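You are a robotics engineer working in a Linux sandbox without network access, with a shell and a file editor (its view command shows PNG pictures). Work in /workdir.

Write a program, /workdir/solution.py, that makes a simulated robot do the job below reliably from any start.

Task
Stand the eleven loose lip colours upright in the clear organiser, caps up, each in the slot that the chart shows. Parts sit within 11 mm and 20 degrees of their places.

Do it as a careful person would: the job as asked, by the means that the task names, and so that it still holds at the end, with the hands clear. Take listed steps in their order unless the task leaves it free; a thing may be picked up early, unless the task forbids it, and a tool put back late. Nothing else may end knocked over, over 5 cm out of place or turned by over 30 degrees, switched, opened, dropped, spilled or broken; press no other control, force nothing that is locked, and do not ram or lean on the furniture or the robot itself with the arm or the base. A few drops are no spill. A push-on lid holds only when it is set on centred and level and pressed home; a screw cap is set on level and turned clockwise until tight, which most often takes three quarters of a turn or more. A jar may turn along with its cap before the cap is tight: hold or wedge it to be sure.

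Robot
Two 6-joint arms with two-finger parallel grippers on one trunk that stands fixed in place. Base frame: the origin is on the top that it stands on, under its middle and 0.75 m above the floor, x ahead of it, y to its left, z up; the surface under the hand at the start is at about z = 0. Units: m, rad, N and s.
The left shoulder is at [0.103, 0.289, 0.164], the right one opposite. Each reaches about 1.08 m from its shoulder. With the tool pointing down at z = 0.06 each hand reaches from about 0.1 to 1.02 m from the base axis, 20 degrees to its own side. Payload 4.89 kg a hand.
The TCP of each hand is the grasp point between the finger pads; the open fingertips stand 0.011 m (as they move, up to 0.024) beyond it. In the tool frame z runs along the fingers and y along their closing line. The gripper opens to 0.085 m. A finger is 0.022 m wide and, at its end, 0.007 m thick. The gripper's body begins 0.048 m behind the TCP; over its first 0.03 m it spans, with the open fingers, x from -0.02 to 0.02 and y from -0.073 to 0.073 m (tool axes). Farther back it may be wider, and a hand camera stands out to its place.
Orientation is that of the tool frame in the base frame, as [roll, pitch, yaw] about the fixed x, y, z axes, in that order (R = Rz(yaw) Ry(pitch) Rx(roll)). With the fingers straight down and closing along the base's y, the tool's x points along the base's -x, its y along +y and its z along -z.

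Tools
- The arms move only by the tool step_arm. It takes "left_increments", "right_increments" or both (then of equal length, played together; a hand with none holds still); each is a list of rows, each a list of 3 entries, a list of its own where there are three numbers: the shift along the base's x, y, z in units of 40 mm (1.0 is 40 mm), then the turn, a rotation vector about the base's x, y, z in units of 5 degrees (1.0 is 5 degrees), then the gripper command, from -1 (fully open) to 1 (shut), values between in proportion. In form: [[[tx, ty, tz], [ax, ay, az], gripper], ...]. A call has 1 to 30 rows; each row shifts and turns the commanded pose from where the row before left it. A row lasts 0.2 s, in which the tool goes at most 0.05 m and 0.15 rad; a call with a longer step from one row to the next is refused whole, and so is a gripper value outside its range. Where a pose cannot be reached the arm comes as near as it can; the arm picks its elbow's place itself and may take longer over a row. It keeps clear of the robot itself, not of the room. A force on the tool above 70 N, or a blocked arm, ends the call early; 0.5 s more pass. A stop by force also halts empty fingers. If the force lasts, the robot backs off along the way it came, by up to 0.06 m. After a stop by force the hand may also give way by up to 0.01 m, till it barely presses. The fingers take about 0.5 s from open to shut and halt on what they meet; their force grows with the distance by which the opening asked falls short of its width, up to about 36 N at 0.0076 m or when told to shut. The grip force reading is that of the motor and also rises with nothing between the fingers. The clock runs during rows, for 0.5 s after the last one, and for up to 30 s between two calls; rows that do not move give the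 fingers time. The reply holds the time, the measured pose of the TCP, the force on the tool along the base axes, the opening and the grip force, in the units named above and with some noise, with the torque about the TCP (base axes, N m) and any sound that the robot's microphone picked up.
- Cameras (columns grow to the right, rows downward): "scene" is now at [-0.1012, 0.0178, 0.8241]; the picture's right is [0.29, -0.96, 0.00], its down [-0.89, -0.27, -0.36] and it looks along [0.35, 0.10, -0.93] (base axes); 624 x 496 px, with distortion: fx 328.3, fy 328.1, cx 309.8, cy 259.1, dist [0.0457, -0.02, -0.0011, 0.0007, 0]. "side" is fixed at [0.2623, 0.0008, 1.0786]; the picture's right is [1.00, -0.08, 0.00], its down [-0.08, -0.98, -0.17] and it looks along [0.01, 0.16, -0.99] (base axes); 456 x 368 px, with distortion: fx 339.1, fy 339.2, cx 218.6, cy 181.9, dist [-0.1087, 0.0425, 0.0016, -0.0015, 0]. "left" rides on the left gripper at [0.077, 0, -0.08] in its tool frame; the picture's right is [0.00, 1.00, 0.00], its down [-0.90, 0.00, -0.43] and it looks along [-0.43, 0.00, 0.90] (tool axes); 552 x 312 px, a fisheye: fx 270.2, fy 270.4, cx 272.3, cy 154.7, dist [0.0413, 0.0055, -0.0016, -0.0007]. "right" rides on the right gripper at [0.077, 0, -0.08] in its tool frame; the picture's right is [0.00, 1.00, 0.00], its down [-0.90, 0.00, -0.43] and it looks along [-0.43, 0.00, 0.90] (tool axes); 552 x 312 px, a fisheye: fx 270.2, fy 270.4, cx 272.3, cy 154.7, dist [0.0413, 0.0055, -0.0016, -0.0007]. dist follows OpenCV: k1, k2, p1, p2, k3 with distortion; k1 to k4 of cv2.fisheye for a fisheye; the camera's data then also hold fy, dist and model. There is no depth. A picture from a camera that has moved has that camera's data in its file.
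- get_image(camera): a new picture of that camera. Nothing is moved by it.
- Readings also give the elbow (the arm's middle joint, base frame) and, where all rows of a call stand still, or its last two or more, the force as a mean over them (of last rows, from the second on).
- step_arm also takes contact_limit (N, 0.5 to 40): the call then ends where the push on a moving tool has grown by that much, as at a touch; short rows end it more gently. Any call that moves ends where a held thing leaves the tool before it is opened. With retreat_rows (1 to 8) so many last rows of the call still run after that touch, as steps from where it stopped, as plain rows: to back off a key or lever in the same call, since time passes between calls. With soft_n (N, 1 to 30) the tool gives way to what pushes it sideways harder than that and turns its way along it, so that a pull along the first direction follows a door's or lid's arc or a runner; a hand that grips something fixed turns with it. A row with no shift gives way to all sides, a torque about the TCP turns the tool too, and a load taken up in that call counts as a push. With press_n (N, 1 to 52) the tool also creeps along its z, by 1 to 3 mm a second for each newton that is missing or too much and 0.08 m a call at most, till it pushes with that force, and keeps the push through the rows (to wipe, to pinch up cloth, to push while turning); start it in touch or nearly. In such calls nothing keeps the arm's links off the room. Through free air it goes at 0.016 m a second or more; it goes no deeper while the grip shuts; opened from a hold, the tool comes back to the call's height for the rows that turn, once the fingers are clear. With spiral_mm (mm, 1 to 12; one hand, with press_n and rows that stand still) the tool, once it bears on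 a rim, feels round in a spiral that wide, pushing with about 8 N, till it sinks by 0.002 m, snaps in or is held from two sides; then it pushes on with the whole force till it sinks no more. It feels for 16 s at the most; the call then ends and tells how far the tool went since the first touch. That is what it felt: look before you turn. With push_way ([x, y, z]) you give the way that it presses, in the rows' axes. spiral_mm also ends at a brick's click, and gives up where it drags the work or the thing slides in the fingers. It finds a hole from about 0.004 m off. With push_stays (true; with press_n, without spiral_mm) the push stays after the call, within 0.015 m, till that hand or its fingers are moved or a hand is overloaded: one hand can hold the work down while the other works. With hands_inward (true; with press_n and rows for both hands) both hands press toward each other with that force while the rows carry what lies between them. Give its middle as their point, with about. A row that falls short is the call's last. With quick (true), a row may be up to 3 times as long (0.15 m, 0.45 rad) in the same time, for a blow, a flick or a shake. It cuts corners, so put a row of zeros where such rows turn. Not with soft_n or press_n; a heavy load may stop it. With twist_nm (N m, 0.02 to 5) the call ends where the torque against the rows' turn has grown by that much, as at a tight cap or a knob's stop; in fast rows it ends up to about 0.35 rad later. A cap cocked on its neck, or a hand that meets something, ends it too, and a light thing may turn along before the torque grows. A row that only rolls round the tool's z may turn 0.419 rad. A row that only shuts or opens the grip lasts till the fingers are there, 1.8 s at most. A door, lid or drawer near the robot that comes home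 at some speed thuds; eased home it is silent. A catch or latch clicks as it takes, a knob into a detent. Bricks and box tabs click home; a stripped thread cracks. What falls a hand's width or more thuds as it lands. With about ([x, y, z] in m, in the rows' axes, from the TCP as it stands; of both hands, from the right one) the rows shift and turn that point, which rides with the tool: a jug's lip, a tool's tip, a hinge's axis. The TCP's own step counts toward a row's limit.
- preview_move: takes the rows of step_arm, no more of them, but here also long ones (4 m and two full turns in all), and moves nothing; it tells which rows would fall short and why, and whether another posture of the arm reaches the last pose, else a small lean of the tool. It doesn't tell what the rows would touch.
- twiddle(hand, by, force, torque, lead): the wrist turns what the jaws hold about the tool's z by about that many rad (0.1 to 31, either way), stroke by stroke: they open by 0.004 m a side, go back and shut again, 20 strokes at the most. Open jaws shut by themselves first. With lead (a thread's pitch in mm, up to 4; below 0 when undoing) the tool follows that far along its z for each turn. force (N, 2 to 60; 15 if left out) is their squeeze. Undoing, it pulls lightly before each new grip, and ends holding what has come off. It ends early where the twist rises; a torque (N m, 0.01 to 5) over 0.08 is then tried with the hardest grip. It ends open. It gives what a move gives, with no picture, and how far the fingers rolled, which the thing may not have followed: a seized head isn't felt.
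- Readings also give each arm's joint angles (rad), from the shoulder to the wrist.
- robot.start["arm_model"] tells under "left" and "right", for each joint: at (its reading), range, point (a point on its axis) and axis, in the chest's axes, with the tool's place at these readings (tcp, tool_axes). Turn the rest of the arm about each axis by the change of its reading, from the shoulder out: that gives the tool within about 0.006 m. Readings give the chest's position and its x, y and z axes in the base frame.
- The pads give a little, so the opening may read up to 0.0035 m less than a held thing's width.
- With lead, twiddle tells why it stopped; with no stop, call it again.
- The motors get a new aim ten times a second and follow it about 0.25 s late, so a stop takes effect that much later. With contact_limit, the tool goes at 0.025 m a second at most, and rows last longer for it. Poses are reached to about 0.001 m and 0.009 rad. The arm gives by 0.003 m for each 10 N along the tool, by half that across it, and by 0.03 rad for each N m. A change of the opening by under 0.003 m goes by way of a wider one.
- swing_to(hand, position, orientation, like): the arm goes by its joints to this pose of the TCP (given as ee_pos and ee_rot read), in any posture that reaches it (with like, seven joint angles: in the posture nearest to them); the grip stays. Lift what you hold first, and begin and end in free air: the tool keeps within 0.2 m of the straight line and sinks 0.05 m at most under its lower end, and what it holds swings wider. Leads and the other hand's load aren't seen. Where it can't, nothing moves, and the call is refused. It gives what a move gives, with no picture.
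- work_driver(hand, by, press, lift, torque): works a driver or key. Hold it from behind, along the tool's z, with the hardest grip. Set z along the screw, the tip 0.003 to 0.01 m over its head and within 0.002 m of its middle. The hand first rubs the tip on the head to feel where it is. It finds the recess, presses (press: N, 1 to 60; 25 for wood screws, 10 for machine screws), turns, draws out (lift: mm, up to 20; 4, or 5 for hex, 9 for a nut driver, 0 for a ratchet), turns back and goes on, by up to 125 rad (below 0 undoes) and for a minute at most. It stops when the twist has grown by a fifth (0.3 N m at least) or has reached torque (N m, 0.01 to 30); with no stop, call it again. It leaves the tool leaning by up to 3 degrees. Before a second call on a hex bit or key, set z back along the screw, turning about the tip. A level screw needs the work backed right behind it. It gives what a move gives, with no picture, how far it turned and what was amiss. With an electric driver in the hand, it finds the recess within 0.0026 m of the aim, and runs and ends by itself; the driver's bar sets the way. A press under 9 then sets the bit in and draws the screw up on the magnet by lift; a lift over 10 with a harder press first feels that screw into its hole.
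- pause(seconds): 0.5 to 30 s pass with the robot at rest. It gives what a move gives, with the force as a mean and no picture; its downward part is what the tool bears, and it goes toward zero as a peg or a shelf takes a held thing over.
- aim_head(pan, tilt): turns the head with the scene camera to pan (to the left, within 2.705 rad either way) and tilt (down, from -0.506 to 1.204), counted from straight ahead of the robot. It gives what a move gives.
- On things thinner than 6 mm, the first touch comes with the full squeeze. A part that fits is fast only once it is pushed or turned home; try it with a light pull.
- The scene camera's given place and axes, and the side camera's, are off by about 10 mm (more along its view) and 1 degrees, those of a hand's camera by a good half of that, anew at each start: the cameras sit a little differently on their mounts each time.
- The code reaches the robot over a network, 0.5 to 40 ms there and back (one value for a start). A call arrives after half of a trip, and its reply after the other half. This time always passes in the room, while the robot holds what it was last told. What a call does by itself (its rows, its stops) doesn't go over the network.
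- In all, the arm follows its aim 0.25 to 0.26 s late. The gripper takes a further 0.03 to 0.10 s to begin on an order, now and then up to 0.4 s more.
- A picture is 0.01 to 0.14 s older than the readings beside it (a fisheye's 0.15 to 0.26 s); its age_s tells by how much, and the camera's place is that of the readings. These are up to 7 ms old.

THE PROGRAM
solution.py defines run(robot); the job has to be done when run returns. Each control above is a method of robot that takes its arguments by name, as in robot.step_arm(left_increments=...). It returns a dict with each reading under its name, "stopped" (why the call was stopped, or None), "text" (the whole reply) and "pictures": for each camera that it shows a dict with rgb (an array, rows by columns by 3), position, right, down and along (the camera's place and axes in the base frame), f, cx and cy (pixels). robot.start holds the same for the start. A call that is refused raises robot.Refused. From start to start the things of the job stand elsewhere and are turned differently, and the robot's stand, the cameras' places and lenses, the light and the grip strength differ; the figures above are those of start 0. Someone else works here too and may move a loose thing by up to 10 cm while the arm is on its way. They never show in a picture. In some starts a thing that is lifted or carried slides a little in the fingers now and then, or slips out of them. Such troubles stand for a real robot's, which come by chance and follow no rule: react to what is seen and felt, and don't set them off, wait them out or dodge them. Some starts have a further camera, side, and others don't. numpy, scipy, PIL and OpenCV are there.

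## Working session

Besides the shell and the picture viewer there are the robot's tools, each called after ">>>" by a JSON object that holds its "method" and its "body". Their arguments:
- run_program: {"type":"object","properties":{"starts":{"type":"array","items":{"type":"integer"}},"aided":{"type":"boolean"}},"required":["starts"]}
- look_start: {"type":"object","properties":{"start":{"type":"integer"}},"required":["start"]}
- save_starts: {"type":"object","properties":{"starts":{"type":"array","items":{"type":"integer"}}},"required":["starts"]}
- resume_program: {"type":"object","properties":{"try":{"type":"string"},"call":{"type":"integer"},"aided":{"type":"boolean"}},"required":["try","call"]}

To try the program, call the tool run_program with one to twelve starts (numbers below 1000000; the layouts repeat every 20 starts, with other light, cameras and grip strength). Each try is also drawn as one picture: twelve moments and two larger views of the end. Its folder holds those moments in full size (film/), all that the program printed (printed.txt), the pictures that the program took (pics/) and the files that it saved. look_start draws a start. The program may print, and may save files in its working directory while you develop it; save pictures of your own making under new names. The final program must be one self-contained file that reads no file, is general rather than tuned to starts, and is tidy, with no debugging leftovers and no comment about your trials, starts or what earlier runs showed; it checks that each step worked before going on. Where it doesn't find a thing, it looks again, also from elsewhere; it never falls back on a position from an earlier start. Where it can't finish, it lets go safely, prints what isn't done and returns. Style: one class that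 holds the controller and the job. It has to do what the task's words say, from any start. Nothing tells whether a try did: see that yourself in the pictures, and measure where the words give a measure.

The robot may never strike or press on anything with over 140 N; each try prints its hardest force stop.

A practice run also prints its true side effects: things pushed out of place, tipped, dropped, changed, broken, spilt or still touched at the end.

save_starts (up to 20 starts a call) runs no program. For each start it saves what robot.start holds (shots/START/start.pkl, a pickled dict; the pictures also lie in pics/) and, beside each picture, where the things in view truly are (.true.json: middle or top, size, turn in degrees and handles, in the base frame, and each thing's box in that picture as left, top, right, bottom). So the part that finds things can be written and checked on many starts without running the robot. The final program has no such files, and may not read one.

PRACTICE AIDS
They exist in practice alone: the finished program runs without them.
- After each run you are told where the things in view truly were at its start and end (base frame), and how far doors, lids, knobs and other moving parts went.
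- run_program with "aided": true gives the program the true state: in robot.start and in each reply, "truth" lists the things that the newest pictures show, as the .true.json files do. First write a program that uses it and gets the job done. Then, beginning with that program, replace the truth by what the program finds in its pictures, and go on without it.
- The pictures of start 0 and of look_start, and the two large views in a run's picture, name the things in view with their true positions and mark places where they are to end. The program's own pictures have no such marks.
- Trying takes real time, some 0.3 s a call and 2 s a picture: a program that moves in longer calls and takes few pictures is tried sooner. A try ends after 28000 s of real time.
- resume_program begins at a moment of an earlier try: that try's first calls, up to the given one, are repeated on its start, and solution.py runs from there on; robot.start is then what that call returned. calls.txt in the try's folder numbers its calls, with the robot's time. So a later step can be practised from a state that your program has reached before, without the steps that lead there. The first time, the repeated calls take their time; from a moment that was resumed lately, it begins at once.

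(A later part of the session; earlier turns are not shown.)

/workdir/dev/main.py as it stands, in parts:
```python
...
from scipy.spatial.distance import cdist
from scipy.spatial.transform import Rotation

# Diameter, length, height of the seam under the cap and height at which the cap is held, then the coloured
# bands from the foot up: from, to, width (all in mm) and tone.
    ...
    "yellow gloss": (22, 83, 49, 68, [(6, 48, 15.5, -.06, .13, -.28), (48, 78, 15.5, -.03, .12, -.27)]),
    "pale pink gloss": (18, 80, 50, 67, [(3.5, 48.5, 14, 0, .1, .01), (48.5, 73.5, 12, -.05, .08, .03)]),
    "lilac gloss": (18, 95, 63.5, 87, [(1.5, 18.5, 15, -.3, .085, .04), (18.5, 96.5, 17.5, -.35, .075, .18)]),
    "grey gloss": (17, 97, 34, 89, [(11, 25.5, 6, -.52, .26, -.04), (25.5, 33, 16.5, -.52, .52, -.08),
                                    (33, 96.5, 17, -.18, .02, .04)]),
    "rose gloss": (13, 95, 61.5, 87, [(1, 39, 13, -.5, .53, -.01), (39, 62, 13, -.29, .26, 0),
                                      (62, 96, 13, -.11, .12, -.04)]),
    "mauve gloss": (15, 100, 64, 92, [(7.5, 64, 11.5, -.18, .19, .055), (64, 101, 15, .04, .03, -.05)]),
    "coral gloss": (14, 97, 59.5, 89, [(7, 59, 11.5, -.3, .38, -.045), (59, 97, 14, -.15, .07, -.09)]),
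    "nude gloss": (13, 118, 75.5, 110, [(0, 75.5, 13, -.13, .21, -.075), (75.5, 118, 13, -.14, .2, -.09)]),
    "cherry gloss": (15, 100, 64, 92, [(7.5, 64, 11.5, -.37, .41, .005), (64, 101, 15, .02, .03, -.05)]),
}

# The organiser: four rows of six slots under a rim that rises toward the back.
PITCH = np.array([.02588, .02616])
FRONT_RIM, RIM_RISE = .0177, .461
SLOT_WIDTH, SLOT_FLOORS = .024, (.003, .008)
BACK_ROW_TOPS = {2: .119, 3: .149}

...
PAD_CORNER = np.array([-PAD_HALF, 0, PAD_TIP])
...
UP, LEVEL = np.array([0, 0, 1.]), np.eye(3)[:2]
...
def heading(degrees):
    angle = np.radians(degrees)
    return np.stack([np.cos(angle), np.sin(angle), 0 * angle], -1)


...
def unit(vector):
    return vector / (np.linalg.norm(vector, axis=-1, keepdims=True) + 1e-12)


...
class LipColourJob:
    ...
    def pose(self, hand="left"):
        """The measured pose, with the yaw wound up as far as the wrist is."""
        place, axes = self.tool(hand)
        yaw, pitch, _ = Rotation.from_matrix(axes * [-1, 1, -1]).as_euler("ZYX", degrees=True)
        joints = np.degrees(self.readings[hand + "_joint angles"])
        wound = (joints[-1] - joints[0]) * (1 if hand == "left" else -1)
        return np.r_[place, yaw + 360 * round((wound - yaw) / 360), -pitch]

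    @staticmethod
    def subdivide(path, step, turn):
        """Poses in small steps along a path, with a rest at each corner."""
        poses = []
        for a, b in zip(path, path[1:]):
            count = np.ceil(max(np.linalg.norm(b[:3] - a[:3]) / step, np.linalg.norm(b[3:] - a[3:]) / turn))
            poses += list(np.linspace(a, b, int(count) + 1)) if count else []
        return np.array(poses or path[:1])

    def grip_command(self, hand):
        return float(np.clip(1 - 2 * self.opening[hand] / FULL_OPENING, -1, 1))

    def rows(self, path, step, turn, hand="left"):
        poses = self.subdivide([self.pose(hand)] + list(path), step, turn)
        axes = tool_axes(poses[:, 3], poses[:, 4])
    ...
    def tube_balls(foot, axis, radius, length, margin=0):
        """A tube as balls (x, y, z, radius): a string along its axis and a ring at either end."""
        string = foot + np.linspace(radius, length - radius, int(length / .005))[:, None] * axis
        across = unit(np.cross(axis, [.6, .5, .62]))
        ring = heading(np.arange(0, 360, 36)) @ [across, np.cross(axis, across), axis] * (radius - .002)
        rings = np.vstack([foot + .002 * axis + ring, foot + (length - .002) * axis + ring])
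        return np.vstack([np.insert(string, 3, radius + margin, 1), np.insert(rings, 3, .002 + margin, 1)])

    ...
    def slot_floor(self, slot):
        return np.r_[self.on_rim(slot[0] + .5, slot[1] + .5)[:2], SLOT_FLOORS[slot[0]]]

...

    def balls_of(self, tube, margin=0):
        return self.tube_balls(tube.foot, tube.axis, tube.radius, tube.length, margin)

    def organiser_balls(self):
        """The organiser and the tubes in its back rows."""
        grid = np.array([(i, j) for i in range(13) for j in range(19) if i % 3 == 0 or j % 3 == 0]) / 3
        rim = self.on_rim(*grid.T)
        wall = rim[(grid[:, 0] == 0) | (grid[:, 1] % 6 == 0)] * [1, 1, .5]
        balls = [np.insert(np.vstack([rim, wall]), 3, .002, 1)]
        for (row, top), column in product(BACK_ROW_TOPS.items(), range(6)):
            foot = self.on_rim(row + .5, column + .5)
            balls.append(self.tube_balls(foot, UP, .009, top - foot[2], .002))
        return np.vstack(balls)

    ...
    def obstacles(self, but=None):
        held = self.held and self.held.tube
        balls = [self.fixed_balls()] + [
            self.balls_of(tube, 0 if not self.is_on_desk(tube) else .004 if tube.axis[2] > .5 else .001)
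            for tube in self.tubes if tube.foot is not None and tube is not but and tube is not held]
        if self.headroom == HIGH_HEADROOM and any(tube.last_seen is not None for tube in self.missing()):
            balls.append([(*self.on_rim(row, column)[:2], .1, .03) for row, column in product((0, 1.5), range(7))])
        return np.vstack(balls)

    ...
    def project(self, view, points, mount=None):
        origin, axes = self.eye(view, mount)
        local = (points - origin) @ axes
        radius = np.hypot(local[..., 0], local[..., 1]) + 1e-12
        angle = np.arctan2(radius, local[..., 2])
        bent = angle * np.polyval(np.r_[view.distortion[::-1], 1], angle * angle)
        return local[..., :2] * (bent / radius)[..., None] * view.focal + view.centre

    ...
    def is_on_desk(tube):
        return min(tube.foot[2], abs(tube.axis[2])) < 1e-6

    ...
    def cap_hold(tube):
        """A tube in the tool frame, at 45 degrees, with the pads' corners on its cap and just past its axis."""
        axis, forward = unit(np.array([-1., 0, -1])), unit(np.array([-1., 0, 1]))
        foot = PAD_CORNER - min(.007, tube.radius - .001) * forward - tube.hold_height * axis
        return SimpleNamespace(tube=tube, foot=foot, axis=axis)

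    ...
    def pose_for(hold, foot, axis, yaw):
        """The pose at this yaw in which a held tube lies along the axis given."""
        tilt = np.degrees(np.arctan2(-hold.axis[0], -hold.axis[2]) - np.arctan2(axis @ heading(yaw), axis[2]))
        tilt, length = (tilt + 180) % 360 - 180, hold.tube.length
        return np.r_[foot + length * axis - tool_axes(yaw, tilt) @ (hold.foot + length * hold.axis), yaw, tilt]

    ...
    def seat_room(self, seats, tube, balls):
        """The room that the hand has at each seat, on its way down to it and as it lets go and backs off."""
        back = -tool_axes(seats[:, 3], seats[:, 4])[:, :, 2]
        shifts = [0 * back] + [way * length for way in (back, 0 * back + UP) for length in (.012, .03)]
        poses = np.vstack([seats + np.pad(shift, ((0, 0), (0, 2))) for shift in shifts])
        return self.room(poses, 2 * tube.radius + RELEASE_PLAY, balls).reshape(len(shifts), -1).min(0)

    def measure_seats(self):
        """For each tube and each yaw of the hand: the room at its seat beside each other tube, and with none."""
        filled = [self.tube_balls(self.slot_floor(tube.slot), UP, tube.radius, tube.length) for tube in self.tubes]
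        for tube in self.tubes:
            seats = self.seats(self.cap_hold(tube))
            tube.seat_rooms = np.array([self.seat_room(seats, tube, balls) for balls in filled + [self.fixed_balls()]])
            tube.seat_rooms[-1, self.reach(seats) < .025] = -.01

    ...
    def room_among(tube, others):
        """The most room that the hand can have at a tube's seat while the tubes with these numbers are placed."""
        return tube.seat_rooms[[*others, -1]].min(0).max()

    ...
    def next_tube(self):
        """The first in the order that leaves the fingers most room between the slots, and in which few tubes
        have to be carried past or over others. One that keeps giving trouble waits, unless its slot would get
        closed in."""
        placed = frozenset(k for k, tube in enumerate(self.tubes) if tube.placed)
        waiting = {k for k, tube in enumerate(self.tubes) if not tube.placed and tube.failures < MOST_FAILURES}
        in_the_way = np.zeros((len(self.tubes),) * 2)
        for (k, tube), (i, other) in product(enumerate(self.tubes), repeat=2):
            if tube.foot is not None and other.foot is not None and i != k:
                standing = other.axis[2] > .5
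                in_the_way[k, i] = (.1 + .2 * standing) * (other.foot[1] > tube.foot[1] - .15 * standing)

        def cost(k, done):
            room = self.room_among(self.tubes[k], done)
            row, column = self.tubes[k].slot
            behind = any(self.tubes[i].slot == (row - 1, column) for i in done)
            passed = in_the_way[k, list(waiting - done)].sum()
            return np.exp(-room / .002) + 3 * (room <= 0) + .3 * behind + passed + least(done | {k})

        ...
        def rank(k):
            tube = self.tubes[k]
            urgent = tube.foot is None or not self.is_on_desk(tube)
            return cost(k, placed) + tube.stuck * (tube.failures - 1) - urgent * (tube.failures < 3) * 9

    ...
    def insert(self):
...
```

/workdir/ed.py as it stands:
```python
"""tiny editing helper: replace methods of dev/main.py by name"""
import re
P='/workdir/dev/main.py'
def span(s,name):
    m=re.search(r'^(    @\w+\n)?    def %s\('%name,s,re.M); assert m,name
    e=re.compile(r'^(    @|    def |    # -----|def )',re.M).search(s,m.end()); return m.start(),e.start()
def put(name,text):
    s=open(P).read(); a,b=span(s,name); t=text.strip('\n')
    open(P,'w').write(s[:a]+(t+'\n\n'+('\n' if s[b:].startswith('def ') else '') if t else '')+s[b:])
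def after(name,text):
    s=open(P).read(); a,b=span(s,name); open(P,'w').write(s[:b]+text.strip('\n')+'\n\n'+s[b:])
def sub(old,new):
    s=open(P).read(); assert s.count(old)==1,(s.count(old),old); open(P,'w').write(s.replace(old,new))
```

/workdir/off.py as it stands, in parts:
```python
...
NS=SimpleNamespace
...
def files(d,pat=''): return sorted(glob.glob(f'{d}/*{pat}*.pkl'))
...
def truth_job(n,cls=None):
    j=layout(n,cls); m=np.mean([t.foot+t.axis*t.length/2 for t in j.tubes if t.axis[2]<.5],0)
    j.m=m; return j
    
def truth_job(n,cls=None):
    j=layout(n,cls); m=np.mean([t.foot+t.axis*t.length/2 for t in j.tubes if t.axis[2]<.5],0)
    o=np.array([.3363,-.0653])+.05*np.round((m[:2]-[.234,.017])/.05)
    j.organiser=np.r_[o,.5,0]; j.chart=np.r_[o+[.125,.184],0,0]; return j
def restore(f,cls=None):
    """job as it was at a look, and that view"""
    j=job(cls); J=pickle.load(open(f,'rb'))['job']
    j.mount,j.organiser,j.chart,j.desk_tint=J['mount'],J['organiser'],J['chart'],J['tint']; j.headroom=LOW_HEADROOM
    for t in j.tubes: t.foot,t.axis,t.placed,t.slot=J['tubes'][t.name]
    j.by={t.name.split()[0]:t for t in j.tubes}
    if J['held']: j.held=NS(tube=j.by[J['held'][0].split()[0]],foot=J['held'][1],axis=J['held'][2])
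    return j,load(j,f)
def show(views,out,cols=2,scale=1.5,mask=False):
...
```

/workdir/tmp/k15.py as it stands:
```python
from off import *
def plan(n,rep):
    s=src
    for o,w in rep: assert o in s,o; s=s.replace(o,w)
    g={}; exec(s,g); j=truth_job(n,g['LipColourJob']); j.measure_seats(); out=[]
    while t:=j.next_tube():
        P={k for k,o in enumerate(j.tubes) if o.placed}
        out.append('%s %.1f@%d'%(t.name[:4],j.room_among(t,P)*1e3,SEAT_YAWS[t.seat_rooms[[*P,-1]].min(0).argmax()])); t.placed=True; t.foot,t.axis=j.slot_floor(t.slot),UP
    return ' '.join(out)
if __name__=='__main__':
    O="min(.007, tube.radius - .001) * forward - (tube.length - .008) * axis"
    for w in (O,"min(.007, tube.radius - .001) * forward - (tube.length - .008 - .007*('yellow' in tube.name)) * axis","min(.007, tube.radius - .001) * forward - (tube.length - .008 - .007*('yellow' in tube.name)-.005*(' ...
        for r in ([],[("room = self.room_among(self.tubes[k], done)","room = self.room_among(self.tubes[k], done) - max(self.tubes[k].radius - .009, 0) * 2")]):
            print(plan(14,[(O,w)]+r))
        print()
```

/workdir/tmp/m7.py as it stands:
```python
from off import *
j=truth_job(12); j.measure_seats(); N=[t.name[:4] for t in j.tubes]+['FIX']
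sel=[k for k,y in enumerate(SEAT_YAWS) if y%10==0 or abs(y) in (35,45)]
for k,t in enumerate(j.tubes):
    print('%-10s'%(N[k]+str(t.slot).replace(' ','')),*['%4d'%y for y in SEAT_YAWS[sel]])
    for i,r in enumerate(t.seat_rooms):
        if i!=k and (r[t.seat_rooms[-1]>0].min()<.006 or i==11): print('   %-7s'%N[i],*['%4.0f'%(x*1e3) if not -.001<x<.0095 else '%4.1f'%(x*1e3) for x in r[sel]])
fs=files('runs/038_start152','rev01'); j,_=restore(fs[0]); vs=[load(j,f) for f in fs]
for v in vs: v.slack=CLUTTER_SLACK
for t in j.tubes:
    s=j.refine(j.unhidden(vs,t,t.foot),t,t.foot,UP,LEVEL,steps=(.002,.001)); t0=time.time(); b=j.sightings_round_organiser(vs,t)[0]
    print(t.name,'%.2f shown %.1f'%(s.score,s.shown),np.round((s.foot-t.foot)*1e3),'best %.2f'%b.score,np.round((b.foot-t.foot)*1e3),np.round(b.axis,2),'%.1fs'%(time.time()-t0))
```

View /workdir/tmp/m6.png

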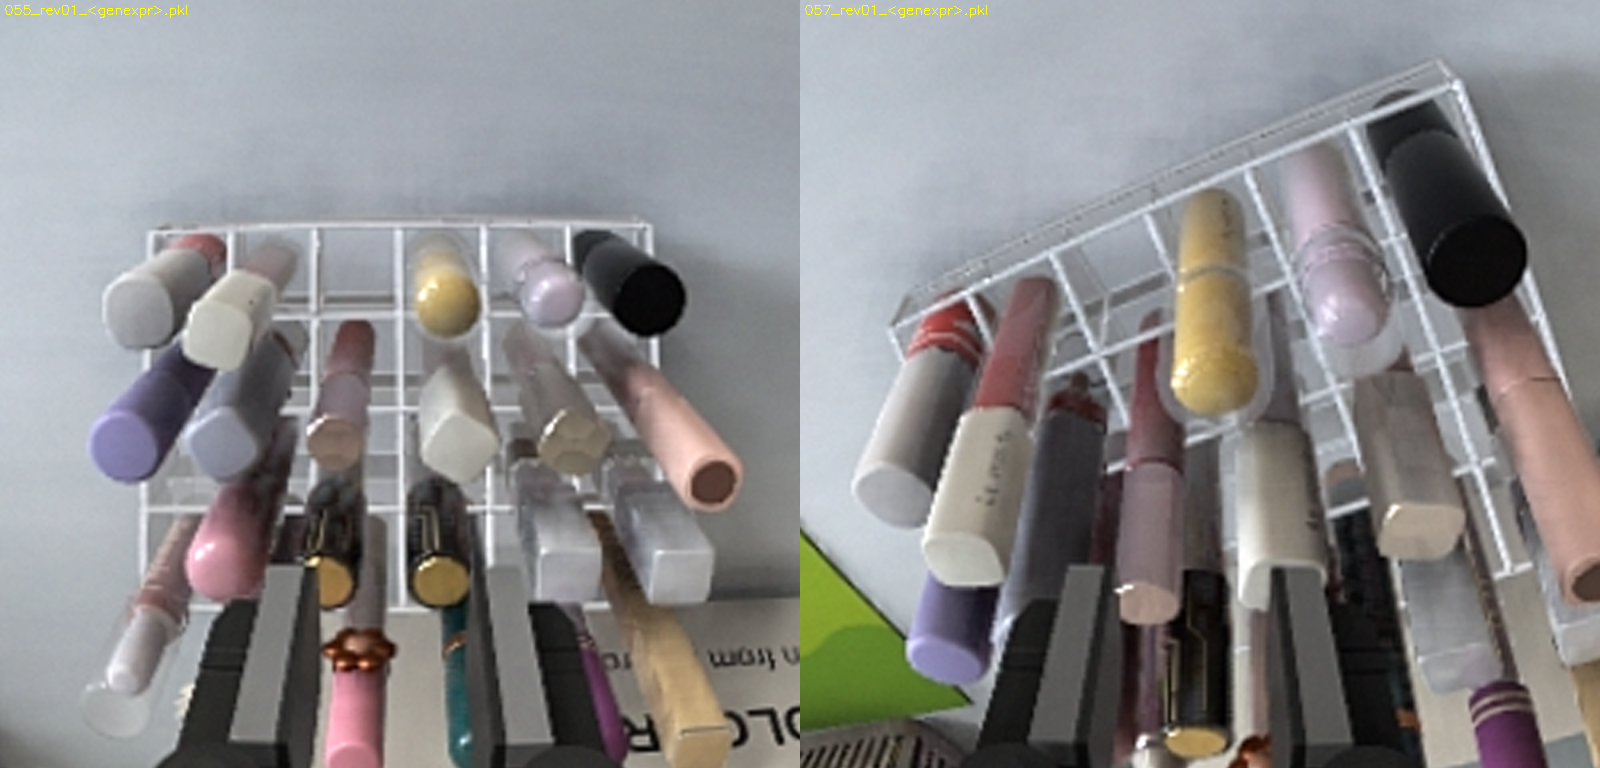

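```bash
cd /workdir && cat > tmp/m9.py <<'EOF'
from off import *
j=truth_job(12); by={t.name.split()[0]:t for t in j.tubes}
SQ={'cherry','mauve','grey','coral'}
def prism(c,r,top,yaw=None,rc=.002):
    if yaw is None: ring=heading(np.arange(0,360,10))*(r-.001); R=.001
    else:
        s=np.linspace(-1,1,7); o=np.ones(7); p=np.vstack([np.c_[s,o],np.c_[s,-o],np.c_[o,s],np.c_[-o,s]])*(r-rc)
        ring=p@np.array([heading(yaw),heading(yaw+90)]); R=rc
    return np.array([np.r_[c[:2]+q[:2],z,R] for q in ring for z in np.arange(top-R,top-.05,-.001)])
BACK=[(.401,-.051,.0075,0),(.401,-.076,.0075,0),(.401,-.105,.008,None),(.402,-.131,.008,None),(.402,-.155,.009,None)]
j.organiser=np.array([.3363,-.1153,.5,0])
back=np.vstack([prism(np.array([x,y]),r,.118,w) for x,y,r,w in BACK])
def hold(t,p):
    axis, forward = unit(np.array([-1., 0, -1])), unit(np.array([-1., 0, 1]))
    return NS(tube=t,foot=PAD_CORNER-min(p,t.radius-.001)*forward-t.hold_height*axis,axis=axis)
def gaps(n,yaw,others,p):
    t=by[n]; seats=j.pose_for(hold(t,p),j.slot_floor(t.slot),UP,yaw)[None]
    out=[('back',j.seat_room(seats,t,back)[0])]
    for o,w in others: u=by[o]; out.append((o,j.seat_room(seats,t,prism(j.slot_floor(u.slot),u.radius,SLOT_FLOORS[u.slot[0]]+u.length,w if o in SQ else None))[0]))
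    return ' '.join('%s %.1f'%(a,b*1e3) for a,b in out if b<.009)
if __name__=='__main__':
  for p in (.007,.005,.004):
    print('pass',p)
    for seq in ([('red',0),('rose',0),('mauve',-35),('yellow',-5),('pale',-65),('black',-80),('grey',35),('cherry',-20),('coral',-30),('nude',-15),('lilac',40)],
            [('red',0),('lilac',0),('grey',-45),('rose',-45),('mauve',-40),('coral',-40),('nude',-15),('yellow',-5),('pale',-65),('black',-80),('cherry',-20)],
            [('red',0),('grey',-45),('lilac',50),('rose',-45)],[('red',0),('grey',0),('lilac',50),('rose',-45)]):
        for k,(n,w) in enumerate(seq):
            g=gaps(n,w,seq[:k],p)
            if g: print('   ',n,w,':',g)
        print()
EOF
python tmp/m9.py
```

```text
pass 0.007
    mauve -35 : back 5.5 rose 3.3
    pale -65 : yellow 5.8
    grey 35 : back 5.3 rose 2.2
    cherry -20 : grey 6.9
    coral -30 : back 7.3 mauve 0.3 yellow 3.5 pale 2.0
    nude -15 : coral 7.8
    lilac 40 : red 4.1 grey 0.6 cherry 2.6

    grey -45 : back 3.4 lilac 2.7
    rose -45 : back 4.9 grey 4.7
    mauve -40 : back 4.4 rose 4.5
    coral -40 : back 4.6 mauve 3.5
    nude -15 : coral 8.4
    pale -65 : coral -1.4 nude -1.6 yellow 5.8
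    black -80 : nude -1.7
    cherry -20 : grey 7.8

    grey -45 : back 3.4
    lilac 50 : red 3.4 grey 3.9
    rose -45 : back 4.9 grey 4.7

    lilac 50 : red 3.4 grey 1.7
    rose -45 : back 4.9 grey 2.8

pass 0.005
    mauve -35 : back 6.6 rose 4.7
    pale -65 : yellow 7.8
    grey 35 : back 7.3 rose 4.1
    cherry -20 : grey 8.4
    coral -30 : back 8.3 mauve 1.3 yellow 3.7 pale 1.3
    nude -15 : coral 8.1
    lilac 40 : red 3.5 grey 2.6 cherry 2.6

    grey -45 : back 3.9 lilac 4.7
    rose -45 : back 5.0 grey 5.2
    mauve -40 : back 5.1 rose 5.9
    coral -40 : back 5.5 mauve 4.5
    nude -15 : coral 8.7
    pale -65 : coral 0.6 nude -0.1 yellow 7.8
    black -80 : nude -0.4

    grey -45 : back 3.9
    lilac 50 : red 3.5 grey 5.9
    rose -45 : back 5.0 grey 5.2

    lilac 50 : red 3.5 grey 3.7
    rose -45 : back 5.0 grey 3.2

pass 0.004
    mauve -35 : back 7.4 rose 5.6
    pale -65 : yellow 8.8
    grey 35 : back 8.3 rose 5.0
    coral -30 : mauve 2.3 yellow 3.9 pale 0.5
    nude -15 : coral 8.8
    lilac 40 : red 3.4 grey 3.6 cherry 2.6

    lilac 0 : red 8.8
    grey -45 : back 4.2 lilac 5.7
    rose -45 : back 5.4 grey 6.2
    mauve -40 : back 5.8 rose 6.9
    coral -40 : back 6.2 mauve 5.5
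    pale -65 : coral 1.4 nude 0.8 yellow 8.8
    black -80 : nude 0.4

    grey -45 : back 4.2
    lilac 50 : red 3.5 grey 6.9
    rose -45 : back 5.4 grey 6.2

    grey 0 : red 8.9
    lilac 50 : red 3.5 grey 4.7
    rose -45 : back 5.4 grey 4.1
```

```bash
cd /workdir && cat > tmp/m10.py <<'EOF'
from off import *
vs=[]
for d in ('runs/038_start58','runs/038_start3'):
  for n in ('yellow','pale'):
    f=files(d,n)[0]; j,v=restore(f); t=j.by[n]; c=j.project(v,t.foot+t.axis*t.length/2)
    v.crop=(c[0]-45,max(c[1]-85,0),c[0]+45,max(c[1]-85,0)+170); v.crop=tuple(int(x) for x in (v.crop[0],v.crop[1]))+(int(v.crop[0])+90,int(v.crop[1])+170); vs.append(v)
show(vs,'tmp/m6.png',cols=4,scale=4)
EOF
python tmp/m10.py; grep -h "  hold true" runs/038*/log.txt | wc -l; for n in red blac yell pale; do echo $n; for d in runs/038*; do awk -v n=$n '/inspect/{on=index($5,n)==1} on&&/  hold true/{sub(/.*\] t/,"t"); printf "%s; ",$0}' $d/log.txt; done; echo; done; grep -h "TROUBLE\|MISSED\|ORGANISER" runs/038*/log.txt
```

```text
66
red
t1 err [0.1, -0.5, 0.1]; t1 err [0.5, -1.1, 0.1]; t1 err [3.5, -0.9, -0.7]; t0 err [-0.0, -0.2, -0.5]; t1 err [-0.1, -0.4, -1.0]; t0 err [-0.2, 0.3, 0.0]; 
blac
t1 err [0.5, -0.4, 0.4]; t1 err [0.7, 0.2, 0.5]; t1 err [0.8, -0.7, -0.2]; t0 err [-0.5, 0.5, 0.1]; t0 err [0.2, -0.8, 0.2]; t1 err [0.6, 1.7, 0.4]; 
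yell
t2 err [0.7, 0.6, -0.7]; t1 err [0.2, 0.3, -1.4]; t1 err [-0.4, 0.7, 0.7]; t2 err [0.7, 1.4, -1.0]; t2 err [-0.5, 1.7, -0.9]; t2 err [0.2, 1.2, -0.4]; 
pale
t1 err [-0.5, 0.2, -1.6]; t2 err [-0.6, -0.1, -1.8]; t0 err [0.9, 0.1, -1.5]; t0 err [-0.0, 0.2, -1.2]; t1 err [-0.7, -0.8, -1.4]; t1 err [-0.1, -0.1, -0.9]; 
  82  119.0  173 TROUBLE the rose gloss left the fingers
 137  195.7  267 TROUBLE the yellow gloss left the fingers
 196  273.9  359 TROUBLE the rose gloss left the fingers
 139  199.2  282 TROUBLE the mauve gloss left the fingers
 353  475.8  619 TROUBLE the cherry gloss left the fingers
 470  629.1  798 TROUBLE the nude gloss left the fingers
```

View /workdir/tmp/m6.png

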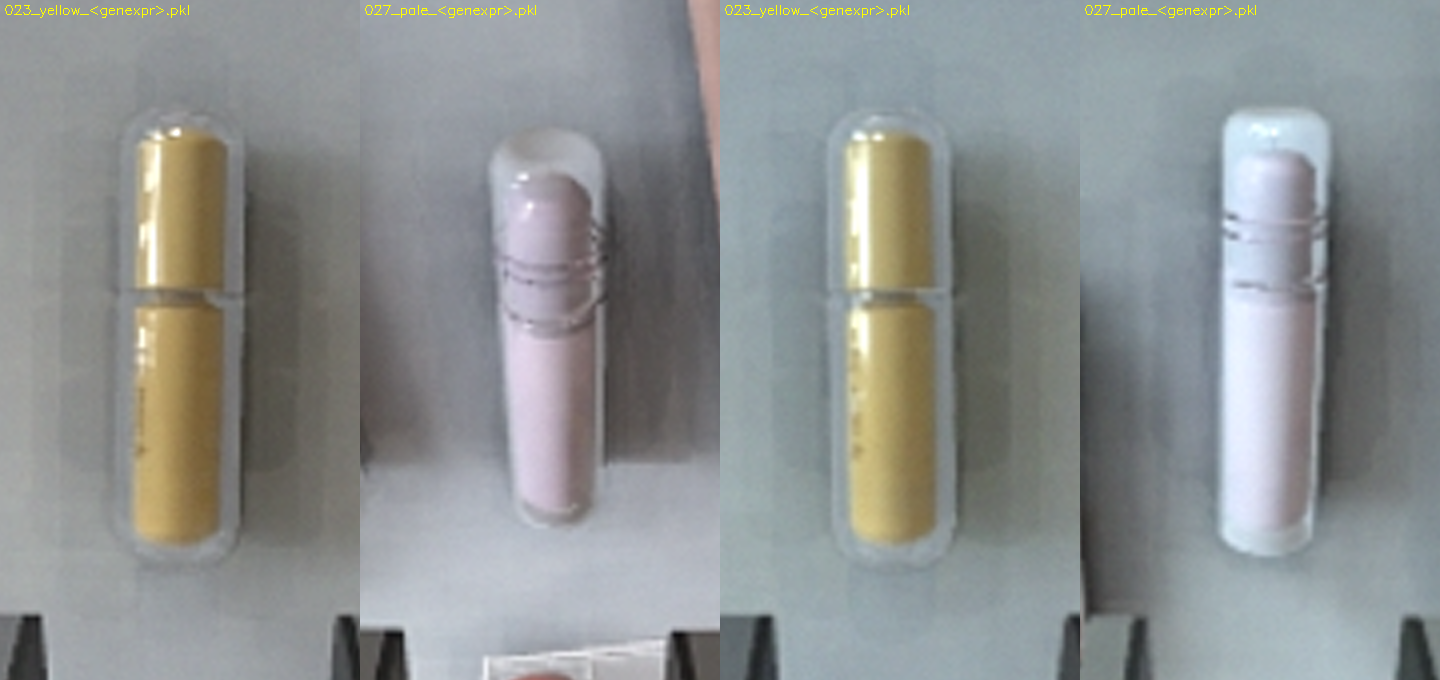

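```bash
cd /workdir && cp dev/main.py dev/v12b.py && cat > tmp/m11.py <<'EOF'
from ed import *
sub('(18, 80, 50, 67,','(18, 80, 50, 69,')
sub('''(64, 101, 15, .02, .03, -.05)]),
}
''','''(64, 101, 15, .02, .03, -.05)]),
}
SQUARE_CAPS, DOMED_CAPS = ("grey gloss", "mauve gloss", "coral gloss", "cherry gloss"), ("yellow gloss",)
''')
sub('''# The organiser: four rows of six slots under a rim that rises toward the back.
''','''# The organiser: four rows of six slots under a rim that rises toward the back. The two back rows are full,
# of tubes that reach so high and so far from the middle of their slots.
''')
sub('BACK_ROW_TOPS = {2: .119, 3: .149}','BACK_ROWS = {2: (.121, .0095), 3: (.151, .011)}')
sub('''        for (row, top), column in product(BACK_ROW_TOPS.items(), range(6)):''','''        for (row, (top, radius)), column in product(BACK_ROWS.items(), range(6)):''')
sub('self.tube_balls(foot, UP, .009, top - foot[2], .002)','self.tube_balls(foot, UP, radius, top - foot[2])')
after('balls_of','''
    def seated_balls(self, tube):
        """A tube in its slot, with the corners of a square cap, and without the top ring for a domed one."""
        radius = tube.radius * (1.2 if tube.name in SQUARE_CAPS else 1)
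        balls = self.tube_balls(self.slot_floor(tube.slot), UP, radius, tube.length)
        return balls[:-10] if tube.name in DOMED_CAPS else balls
''')
sub('''            self.balls_of(tube, 0 if not self.is_on_desk(tube) else .004 if tube.axis[2] > .5 else .001)
''','''            self.seated_balls(tube) if tube.placed else
            self.balls_of(tube, 0 if not self.is_on_desk(tube) else .004 if tube.axis[2] > .5 else .001)
''')
sub("filled = [self.tube_balls(self.slot_floor(tube.slot), UP, tube.radius, tube.length) for tube in self.tubes]","filled = [self.seated_balls(tube) for tube in self.tubes]")
sub("min(.007, tube.radius - .001) * forward","max(.005, tube.radius - .0035) * forward")
sub('''            room = self.room_among(self.tubes[k], done)
''','''            room = self.room_among(self.tubes[k], done) - 2 * max(self.tubes[k].radius - .009, 0)
''')
sub("return np.exp(-room / .002) + 3 * (room <= 0)","return 8 * expit(2 - room / .001) + 3 * (room <= 0)")
sub("from scipy.spatial.transform import Rotation\n","from scipy.spatial.transform import Rotation\nfrom scipy.special import expit\n")
sub("urgent * (tube.failures < 3) * 9","urgent * (tube.failures < 3) * 25")
EOF
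python tmp/m11.py; cat > tmp/m2.py <<'EOF'
import sys; sys.path.insert(0,'/workdir/tmp')
from k15 import *
for n in (0,9,12,14,5): print(n,plan(n,[]))
EOF
python tmp/m2.py; python tmp/m7.py | head -90 | grep -v "^   FIXX" | sed -n '/^yell/,/^nude/p'
```

```text
0 red  25.2@0 yell 30.0@0 pale 7.4@-70 blac 11.7@-80 cora 6.7@0 mauv 3.1@35 rose 4.2@45 grey 4.1@40 cher 9.9@-15 nude 9.1@-20 lila 2.6@45
9 red  25.2@0 yell 30.0@0 pale 7.4@-70 blac 11.7@-80 cora 6.7@0 mauv 3.1@35 rose 4.2@45 grey 4.1@40 cher 9.9@-15 nude 9.1@-20 lila 2.6@45
12 red  25.2@0 yell 30.0@0 pale 7.4@-70 blac 11.7@-80 cora 6.7@0 mauv 3.1@35 rose 4.2@45 grey 4.1@40 cher 9.9@-15 nude 9.1@-20 lila 2.6@45
14 red  25.2@0 yell 30.0@0 pale 7.4@-70 blac 11.7@-80 cora 6.7@0 mauv 3.1@35 rose 4.2@45 grey 4.1@40 cher 9.9@-15 nude 9.1@-20 lila 2.6@45
5 red  25.2@0 yell 30.0@0 pale 7.4@-70 blac 11.7@-80 cora 6.7@0 mauv 3.1@35 rose 4.2@45 grey 4.1@40 cher 9.9@-15 nude 9.1@-20 lila 2.6@45
yell(0,2)   -80  -70  -60  -50  -45  -40  -35  -30  -20  -10    0   10   20   30   35   40   45   50   60   70   80
   pale    -0.3   -5   -9  -13  -11  -12  -14  -13  -11  -10   -9   -5   -4   -3   -1  0.2  1.9  3.4  6.1  8.5   11
   lila      30   30   30   30   30   30   30   30   30   30   30   30   25   15   10  4.2 -0.6   -5  -11   -8   -2
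   grey      30   30   30   30   30   30   30   30   30   28   26   23   16  8.0  4.3  1.2   -1   -4   -8  -15  -14
   rose      16   19   22   24   26   24   23   22   19   16   13   10  8.9  6.1  4.8  4.0  3.8  3.7  1.2   -3   -7
   mauv      -6   -4   -3  0.1  1.7  3.2  4.6  5.9  8.2   11   13   11  8.5  6.1  4.9  3.5  2.0  0.4   -3   -4   -5
   cora     -10   -6   -1  1.7  1.9  2.0  2.7  3.9  7.0  8.3   11   14   17   20   21   22   23   23   20   18   15
   nude     -20  -15  -10   -3  1.6  3.4  6.5   10   19   27   29   30   30   30   30   30   30   30   30   30   30
   cher      30   30   29   26   25   24   23   22   19   17  9.1  0.9   -5  -10  -13  -16  -19  -17  -13  -11   -9
   FIX      -17  -10   -2   10   17   23   25   26   27   29   30   29   27   26   24   17   12  8.3 -0.9   -9  -17
pale(0,1)   -80  -70  -60  -50  -45  -40  -35  -30  -20  -10    0   10   20   30   35   40   45   50   60   70   80
   blac      -2   -4   -5   -7   -8   -8   -7   -8   -7   -5   -3   -2 -0.1  0.2  1.2  2.5  3.9  5.2  7.8   10   12
   yell      10  8.3  6.3  3.7  2.2  0.7 -0.8   -2   -4   -5   -8  -10  -11  -13  -14  -15  -15  -14  -13   -9   -5
   lila      30   30   30   30   30   30   30   30   30   30   30   30   30   25   20   15   11  5.7  0.7  8.4   -3
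   grey      30   30   30   30   30   30   30   30   30   30   30   30   25   15  9.4  4.0 -0.7   -5  -10  -10   -5
   rose      30   30   30   30   30   30   30   30   30   30   30   30   22   14   10  6.7  4.1  2.2   -3   -9  -11
   mauv      16   19   21   23   24   23   22   21   19   16   13   11  9.2  6.4  5.0  3.9  3.4  3.2  0.5   -5  -10
   cora      -3   -1  0.1  2.7  4.3  5.8  7.2  8.4   10   13   15   13   11  8.6  7.4  6.1  4.6  3.0  0.3   -1   -2
   nude      -8   -4  2.2  5.6  5.8  6.3  7.2  8.6   12   13   15   18   21   23   24   25   27   26   24   22   19
   cher      30   30   30   30   30   30   30   30   30   30   28   18  8.5 -0.3   -4   -8   -9   -9   -7   -2  0.1
   FIX      1.0  7.4   16   24   26   26   27   28   29   30   30   30   29   28   25   19   13  8.6  1.1   -8  -17
lila(1,5)   -80  -70  -60  -50  -45  -40  -35  -30  -20  -10    0   10   20   30   35   40   45   50   60   70   80
   red      3.8  3.6  3.7  3.4  3.5  3.7  4.4  5.1  6.7  8.5   10  8.6  6.6  5.1  4.5  3.9  3.5  3.5  3.5  3.7  3.6
   grey      -4   -8  -12  -12  -11  -13  -13  -12  -10   -9   -8   -4   -3   -2 -0.3  1.1  2.6  4.2  6.8  8.9   11
   rose     6.0  4.5  1.7  0.7  0.7  0.7  2.6  5.3   12   18   21   22   24   28   28   29   30   30   30   30   30
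   cher      -5   -4   -4  0.3  1.5  0.1   -1   -2   -4   -4   -6   -3 -0.2  2.0  2.7  3.2  3.6  4.1  6.5  9.2   11
   FIX      -20  -13   -6   -1  1.3  3.3  4.3  5.6  8.6   10   12   12   10  7.5  6.3  5.0  3.5  1.9 -0.8   -2   -3
grey(1,4)   -80  -70  -60  -50  -45  -40  -35  -30  -20  -10    0   10   20   30   35   40   45   50   60   70   80
   lila      13   11  9.0  6.5  5.0  3.6  2.2  1.0 -0.5 -1.0   -4   -7   -8  -10  -11  -10   -9  -10   -9   -7   -3
   rose    -0.3   -5   -9   -8   -8   -9   -9   -8   -6   -5   -3  0.0  1.4  2.9  4.1  5.4  6.9  8.4   11   13   15
   mauv     1.8  0.3   -2   -2   -2   -2 -0.9  1.9  8.2   15   19   20   23   26   26   27   28   29   30   30   30
   nude      -8   -5  6.6  5.4  1.0  0.4  5.7   11   21   30   30   30   30   30   30   30   30   30   30   30   30
   cher      -7   -9  -10  -10   -9  -10  -10  -10   -7   -3  1.3   -3   -7   -9  -10  -10   -9  -10  -11   -9   -7
   FIX      -20  -12   -6 -0.4  2.5  3.9  4.9  6.3  9.4   11   13   11  9.5  6.6  5.2  4.1  3.4  2.6 -0.0   -2   -4
rose(1,3)   -80  -70  -60  -50  -45  -40  -35  -30  -20  -10    0   10   20   30   35   40   45   50   60   70   80
   yell     6.8  8.2   10   11   12   11   10   10  8.3  6.8  6.5  5.4  5.2  6.6  7.9  9.4   11   13   15   17   18
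   lila      30   30   30   30   30   29   28   27   25   23   21   18   11  4.7  1.7  0.8  1.0  0.7  0.7  2.1  3.9
   grey      11  9.5  7.6  5.0  3.7  2.5  1.4  0.5 -0.5   -3   -5   -6   -8   -9  -11  -12  -12  -11  -13  -11   -6
   mauv      -5   -9  -12  -13  -13  -11  -10   -8   -6   -5   -4   -2  0.7  1.6  2.4  3.5  4.7  6.0  8.5   11   12
   cora     2.9  1.4   -1   -1   -1   -1  0.4  3.0   10   16   22   23   25   28   28   29   30   30   30   30   30
   nude     1.6 -0.7   -5   -8   -9   -7   -3  1.0   10   19   29   30   30   30   30   30   30   30   30   30   30
   cher      13   12  8.9  6.8  6.2  5.7  5.3  4.7  2.6 -0.6   -4   -4   -5   -5   -2   -2  0.1   -1   -4   -4   -4
   FIX      -20  -11   -6 -0.7  3.8  5.2  6.6  7.8   10   11   13   11   10  8.0  6.8  5.5  4.2  2.1   -3  -10  -18
mauv(1,2)   -80  -70  -60  -50  -45  -40  -35  -30  -20  -10    0   10   20   30   35   40   45   50   60   70   80
   yell     3.4  1.3  0.3  0.6  1.2  2.1  3.1  4.0  5.4  6.9  8.8  7.0  5.5  4.1  3.3  2.3  1.4  0.7  0.3  1.2  3.1
   grey      30   30   30   29   28   27   26   26   23   20   19   18   13  5.7  3.9  3.8  3.9  3.7  3.7  4.0  5.2
   rose      15   13   11  8.7  7.3  6.0  4.8  4.0  2.5  1.0   -2   -3   -5   -7   -8   -8   -7   -7   -7   -5   -2
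   cora      -3   -7   -8   -8   -8   -9  -10   -9   -7   -5   -3 -0.3  1.0  2.1  3.1  4.2  5.5  6.9  9.5   11   13
   nude      -5   -8  -11  -13  -13  -10   -7   -5  0.9  7.3   15   23   26   29   30   30   30   30   30   30   30
   cher      30   30   30   30   30   29   28   27   25   18   10  5.8  5.7  6.0  7.2  8.8   10   11   12   12   11
   FIX      -16  -10   -5  1.2  3.8  4.9  5.8  7.1   10   11   13   12   10  7.4  6.1  5.1  4.0  1.8   -4  -10  -19
cora(1,1)   -80  -70  -60  -50  -45  -40  -35  -30  -20  -10    0   10   20   30   35   40   45   50   60   70   80
   pale     2.5 -0.1 -0.8   -2 -0.6  0.3  1.0  1.9  3.1  5.0  6.7  4.9  3.2  1.9  1.1  0.3 -0.6   -2   -1  0.2  2.1
   rose      30   30   30   30   30   30   30   30   27   25   23   21   14  7.8  4.9  2.9  2.7  2.7  2.9  5.2  7.0
   mauv      12   11  8.9  6.3  5.0  3.7  2.6  1.6  0.5   -2   -5   -6   -7   -9  -10  -11  -12  -11  -12   -9   -5
   nude      -4   -7  -10  -12  -11   -9   -8   -6   -4   -3   -3  0.3  2.8  3.8  4.7  5.8  7.1  8.4   11   13   15
   FIX       -4 -0.4  0.6  2.7  3.9  5.3  6.2  7.4   10   11   13   12   10  7.7  6.4  5.5  4.2  1.6   -4  -10  -19
nude(1,0)   -80  -70  -60  -50  -45  -40  -35  -30  -20  -10    0   10   20   30   35   40   45   50   60   70   80
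```

```bash
cd /workdir && cat > tmp/m12.py <<'EOF'
from ed import *
for a,b in (('63.5, 87,','63.5, 88,'),('34, 89,','34, 90,'),('61.5, 87,','61.5, 88,'),('59.5, 89,','59.5, 90,'),('"mauve gloss": (15, 100, 64, 92','"mauve gloss": (15, 100, 64, 93')): sub(a,b)
sub('''            room = self.room_among(self.tubes[k], done) - 2 * max(self.tubes[k].radius - .009, 0)
''','')
sub("return 8 * expit(2 - room / .001) + 3 * (room <= 0)","return risks[k][[*done, -1]].sum(0).min()")
sub('''        in_the_way = np.zeros((len(self.tubes),) * 2)
''','''        risks, in_the_way = [self.seat_risks(tube) for tube in self.tubes], np.zeros((len(self.tubes),) * 2)
''')
after('room_among','''
    @staticmethod
    def seat_risks(tube):
        """What a lack of room at a tube's seat costs. A tight fit needs more, as it may nudge the organiser."""
        rooms = tube.seat_rooms - 2 * max(tube.radius - .009, 0)
        return 8 * expit(2 - rooms / .001) + 3 * (rooms <= 0)
''')
EOF
python tmp/m12.py; time python tmp/m2.py
```

```text
0 red  25.2@0 yell 30.0@0 pale 7.4@-70 blac 11.7@-80 cora 7.3@0 mauv 3.1@40 rose 4.2@45 grey 4.2@35 nude 9.1@-20 lila 2.7@45 cher 9.9@-15
9 red  25.2@0 yell 30.0@0 pale 7.4@-70 blac 11.7@-80 cora 7.3@0 mauv 3.1@40 rose 4.2@45 grey 4.2@35 nude 9.1@-20 lila 2.7@45 cher 9.9@-15
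12 red  25.2@0 yell 30.0@0 pale 7.4@-70 blac 11.7@-80 cora 7.3@0 mauv 3.1@40 rose 4.2@45 grey 4.2@35 nude 9.1@-20 lila 2.7@45 cher 9.9@-15
14 red  25.2@0 yell 30.0@0 pale 7.4@-70 blac 11.7@-80 cora 7.3@0 mauv 3.1@40 rose 4.2@45 grey 4.2@35 nude 9.1@-20 lila 2.7@45 cher 9.9@-15
5 red  25.2@0 yell 30.0@0 pale 7.4@-70 blac 11.7@-80 cora 7.3@0 mauv 3.1@40 rose 4.2@45 grey 4.2@35 nude 9.1@-20 lila 2.7@45 cher 9.9@-15
real	0m5.317s
user	0m5.417s
sys	0m0.104s
```

```bash
cd /workdir && cat > tmp/m13.py <<'EOF'
import sys; sys.path.insert(0,'/workdir/tmp')
from m9 import *
def gaps(n,yaw,others,rc):
    t=by[n]; seats=j.pose_for(j.cap_hold(t),j.slot_floor(t.slot),UP,yaw)[None]
    out=[('back',j.seat_room(seats,t,back)[0])]
    for o,w in others:
        u=by[o]; out.append((o,j.seat_room(seats,t,j.seated_balls(u) if o=='yellow' else prism(j.slot_floor(u.slot),u.radius,SLOT_FLOORS[u.slot[0]]+u.length,w if o in SQ else None,rc))[0]))
    return ' '.join('%s %.1f'%(a,b*1e3) for a,b in out if b<.009)
for seq in ([('red',0),('yellow',0),('pale',-70),('black',-80),('coral',0),('mauve',40),('rose',45),('grey',35),('nude',-20),('lilac',45),('cherry',-15)],
   [('red',0),('lilac',0),('grey',-40),('rose',-45),('mauve',-40),('coral',-45),('black',0),('pale',45),('yellow',45),('nude',-20),('cherry',-15)],
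   [('red',0),('yellow',0),('pale',-70),('black',-80),('lilac',0),('grey',-40),('rose',-45),('mauve',-35),('coral',-35),('nude',-20),('cherry',-15)]):
    for k,(n,w) in enumerate(seq):
        g=gaps(n,w,seq[:k],.003)
        if g: print('   ',n,w,':',g,'   | sharp:',gaps(n,w,seq[:k],.0005))
    print()
EOF
python tmp/m13.py
```

```text
    pale -70 : yellow 8.3    | sharp: yellow 8.3
    coral 0 : yellow 7.9 pale 6.7    | sharp: yellow 7.9 pale 6.7
    mauve 40 : back 5.1 yellow 3.1 coral 3.7    | sharp: back 5.1 yellow 3.1 coral 3.2
    rose 45 : back 5.0 mauve 5.5    | sharp: back 5.0 mauve 5.3
    grey 35 : back 7.3 rose 4.1    | sharp: back 7.3 rose 4.1
    lilac 45 : red 4.4 grey 3.5    | sharp: red 4.4 grey 3.1

    grey -40 : back 4.9 lilac 3.2    | sharp: back 4.9 lilac 3.2
    rose -45 : back 5.0 grey 4.7    | sharp: back 5.0 grey 4.5
    mauve -40 : back 5.1 rose 5.9    | sharp: back 5.1 rose 5.9
    coral -45 : back 4.3 mauve 5.8    | sharp: back 4.3 mauve 5.6
    pale 45 : grey 0.1 rose 4.0 mauve 4.9 coral 6.0 black 3.5    | sharp: grey -1.0 rose 4.0 mauve 4.9 coral 6.0 black 3.5
    yellow 45 : lilac -1.2 grey -0.2 rose 3.8 mauve 3.1 pale 1.9    | sharp: lilac -1.2 grey -0.0 rose 3.8 mauve 3.1 pale 1.9

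    pale -70 : yellow 8.3    | sharp: yellow 8.3
    grey -40 : back 4.9 lilac 3.2    | sharp: back 4.9 lilac 3.2
    rose -45 : back 5.0 grey 4.7    | sharp: back 5.0 grey 4.5
    mauve -35 : back 6.6 yellow 3.8 rose 4.7    | sharp: back 6.6 yellow 3.8 rose 4.7
    coral -35 : back 7.0 pale 1.1 mauve 2.7    | sharp: back 7.0 pale 1.1 mauve 2.7
```

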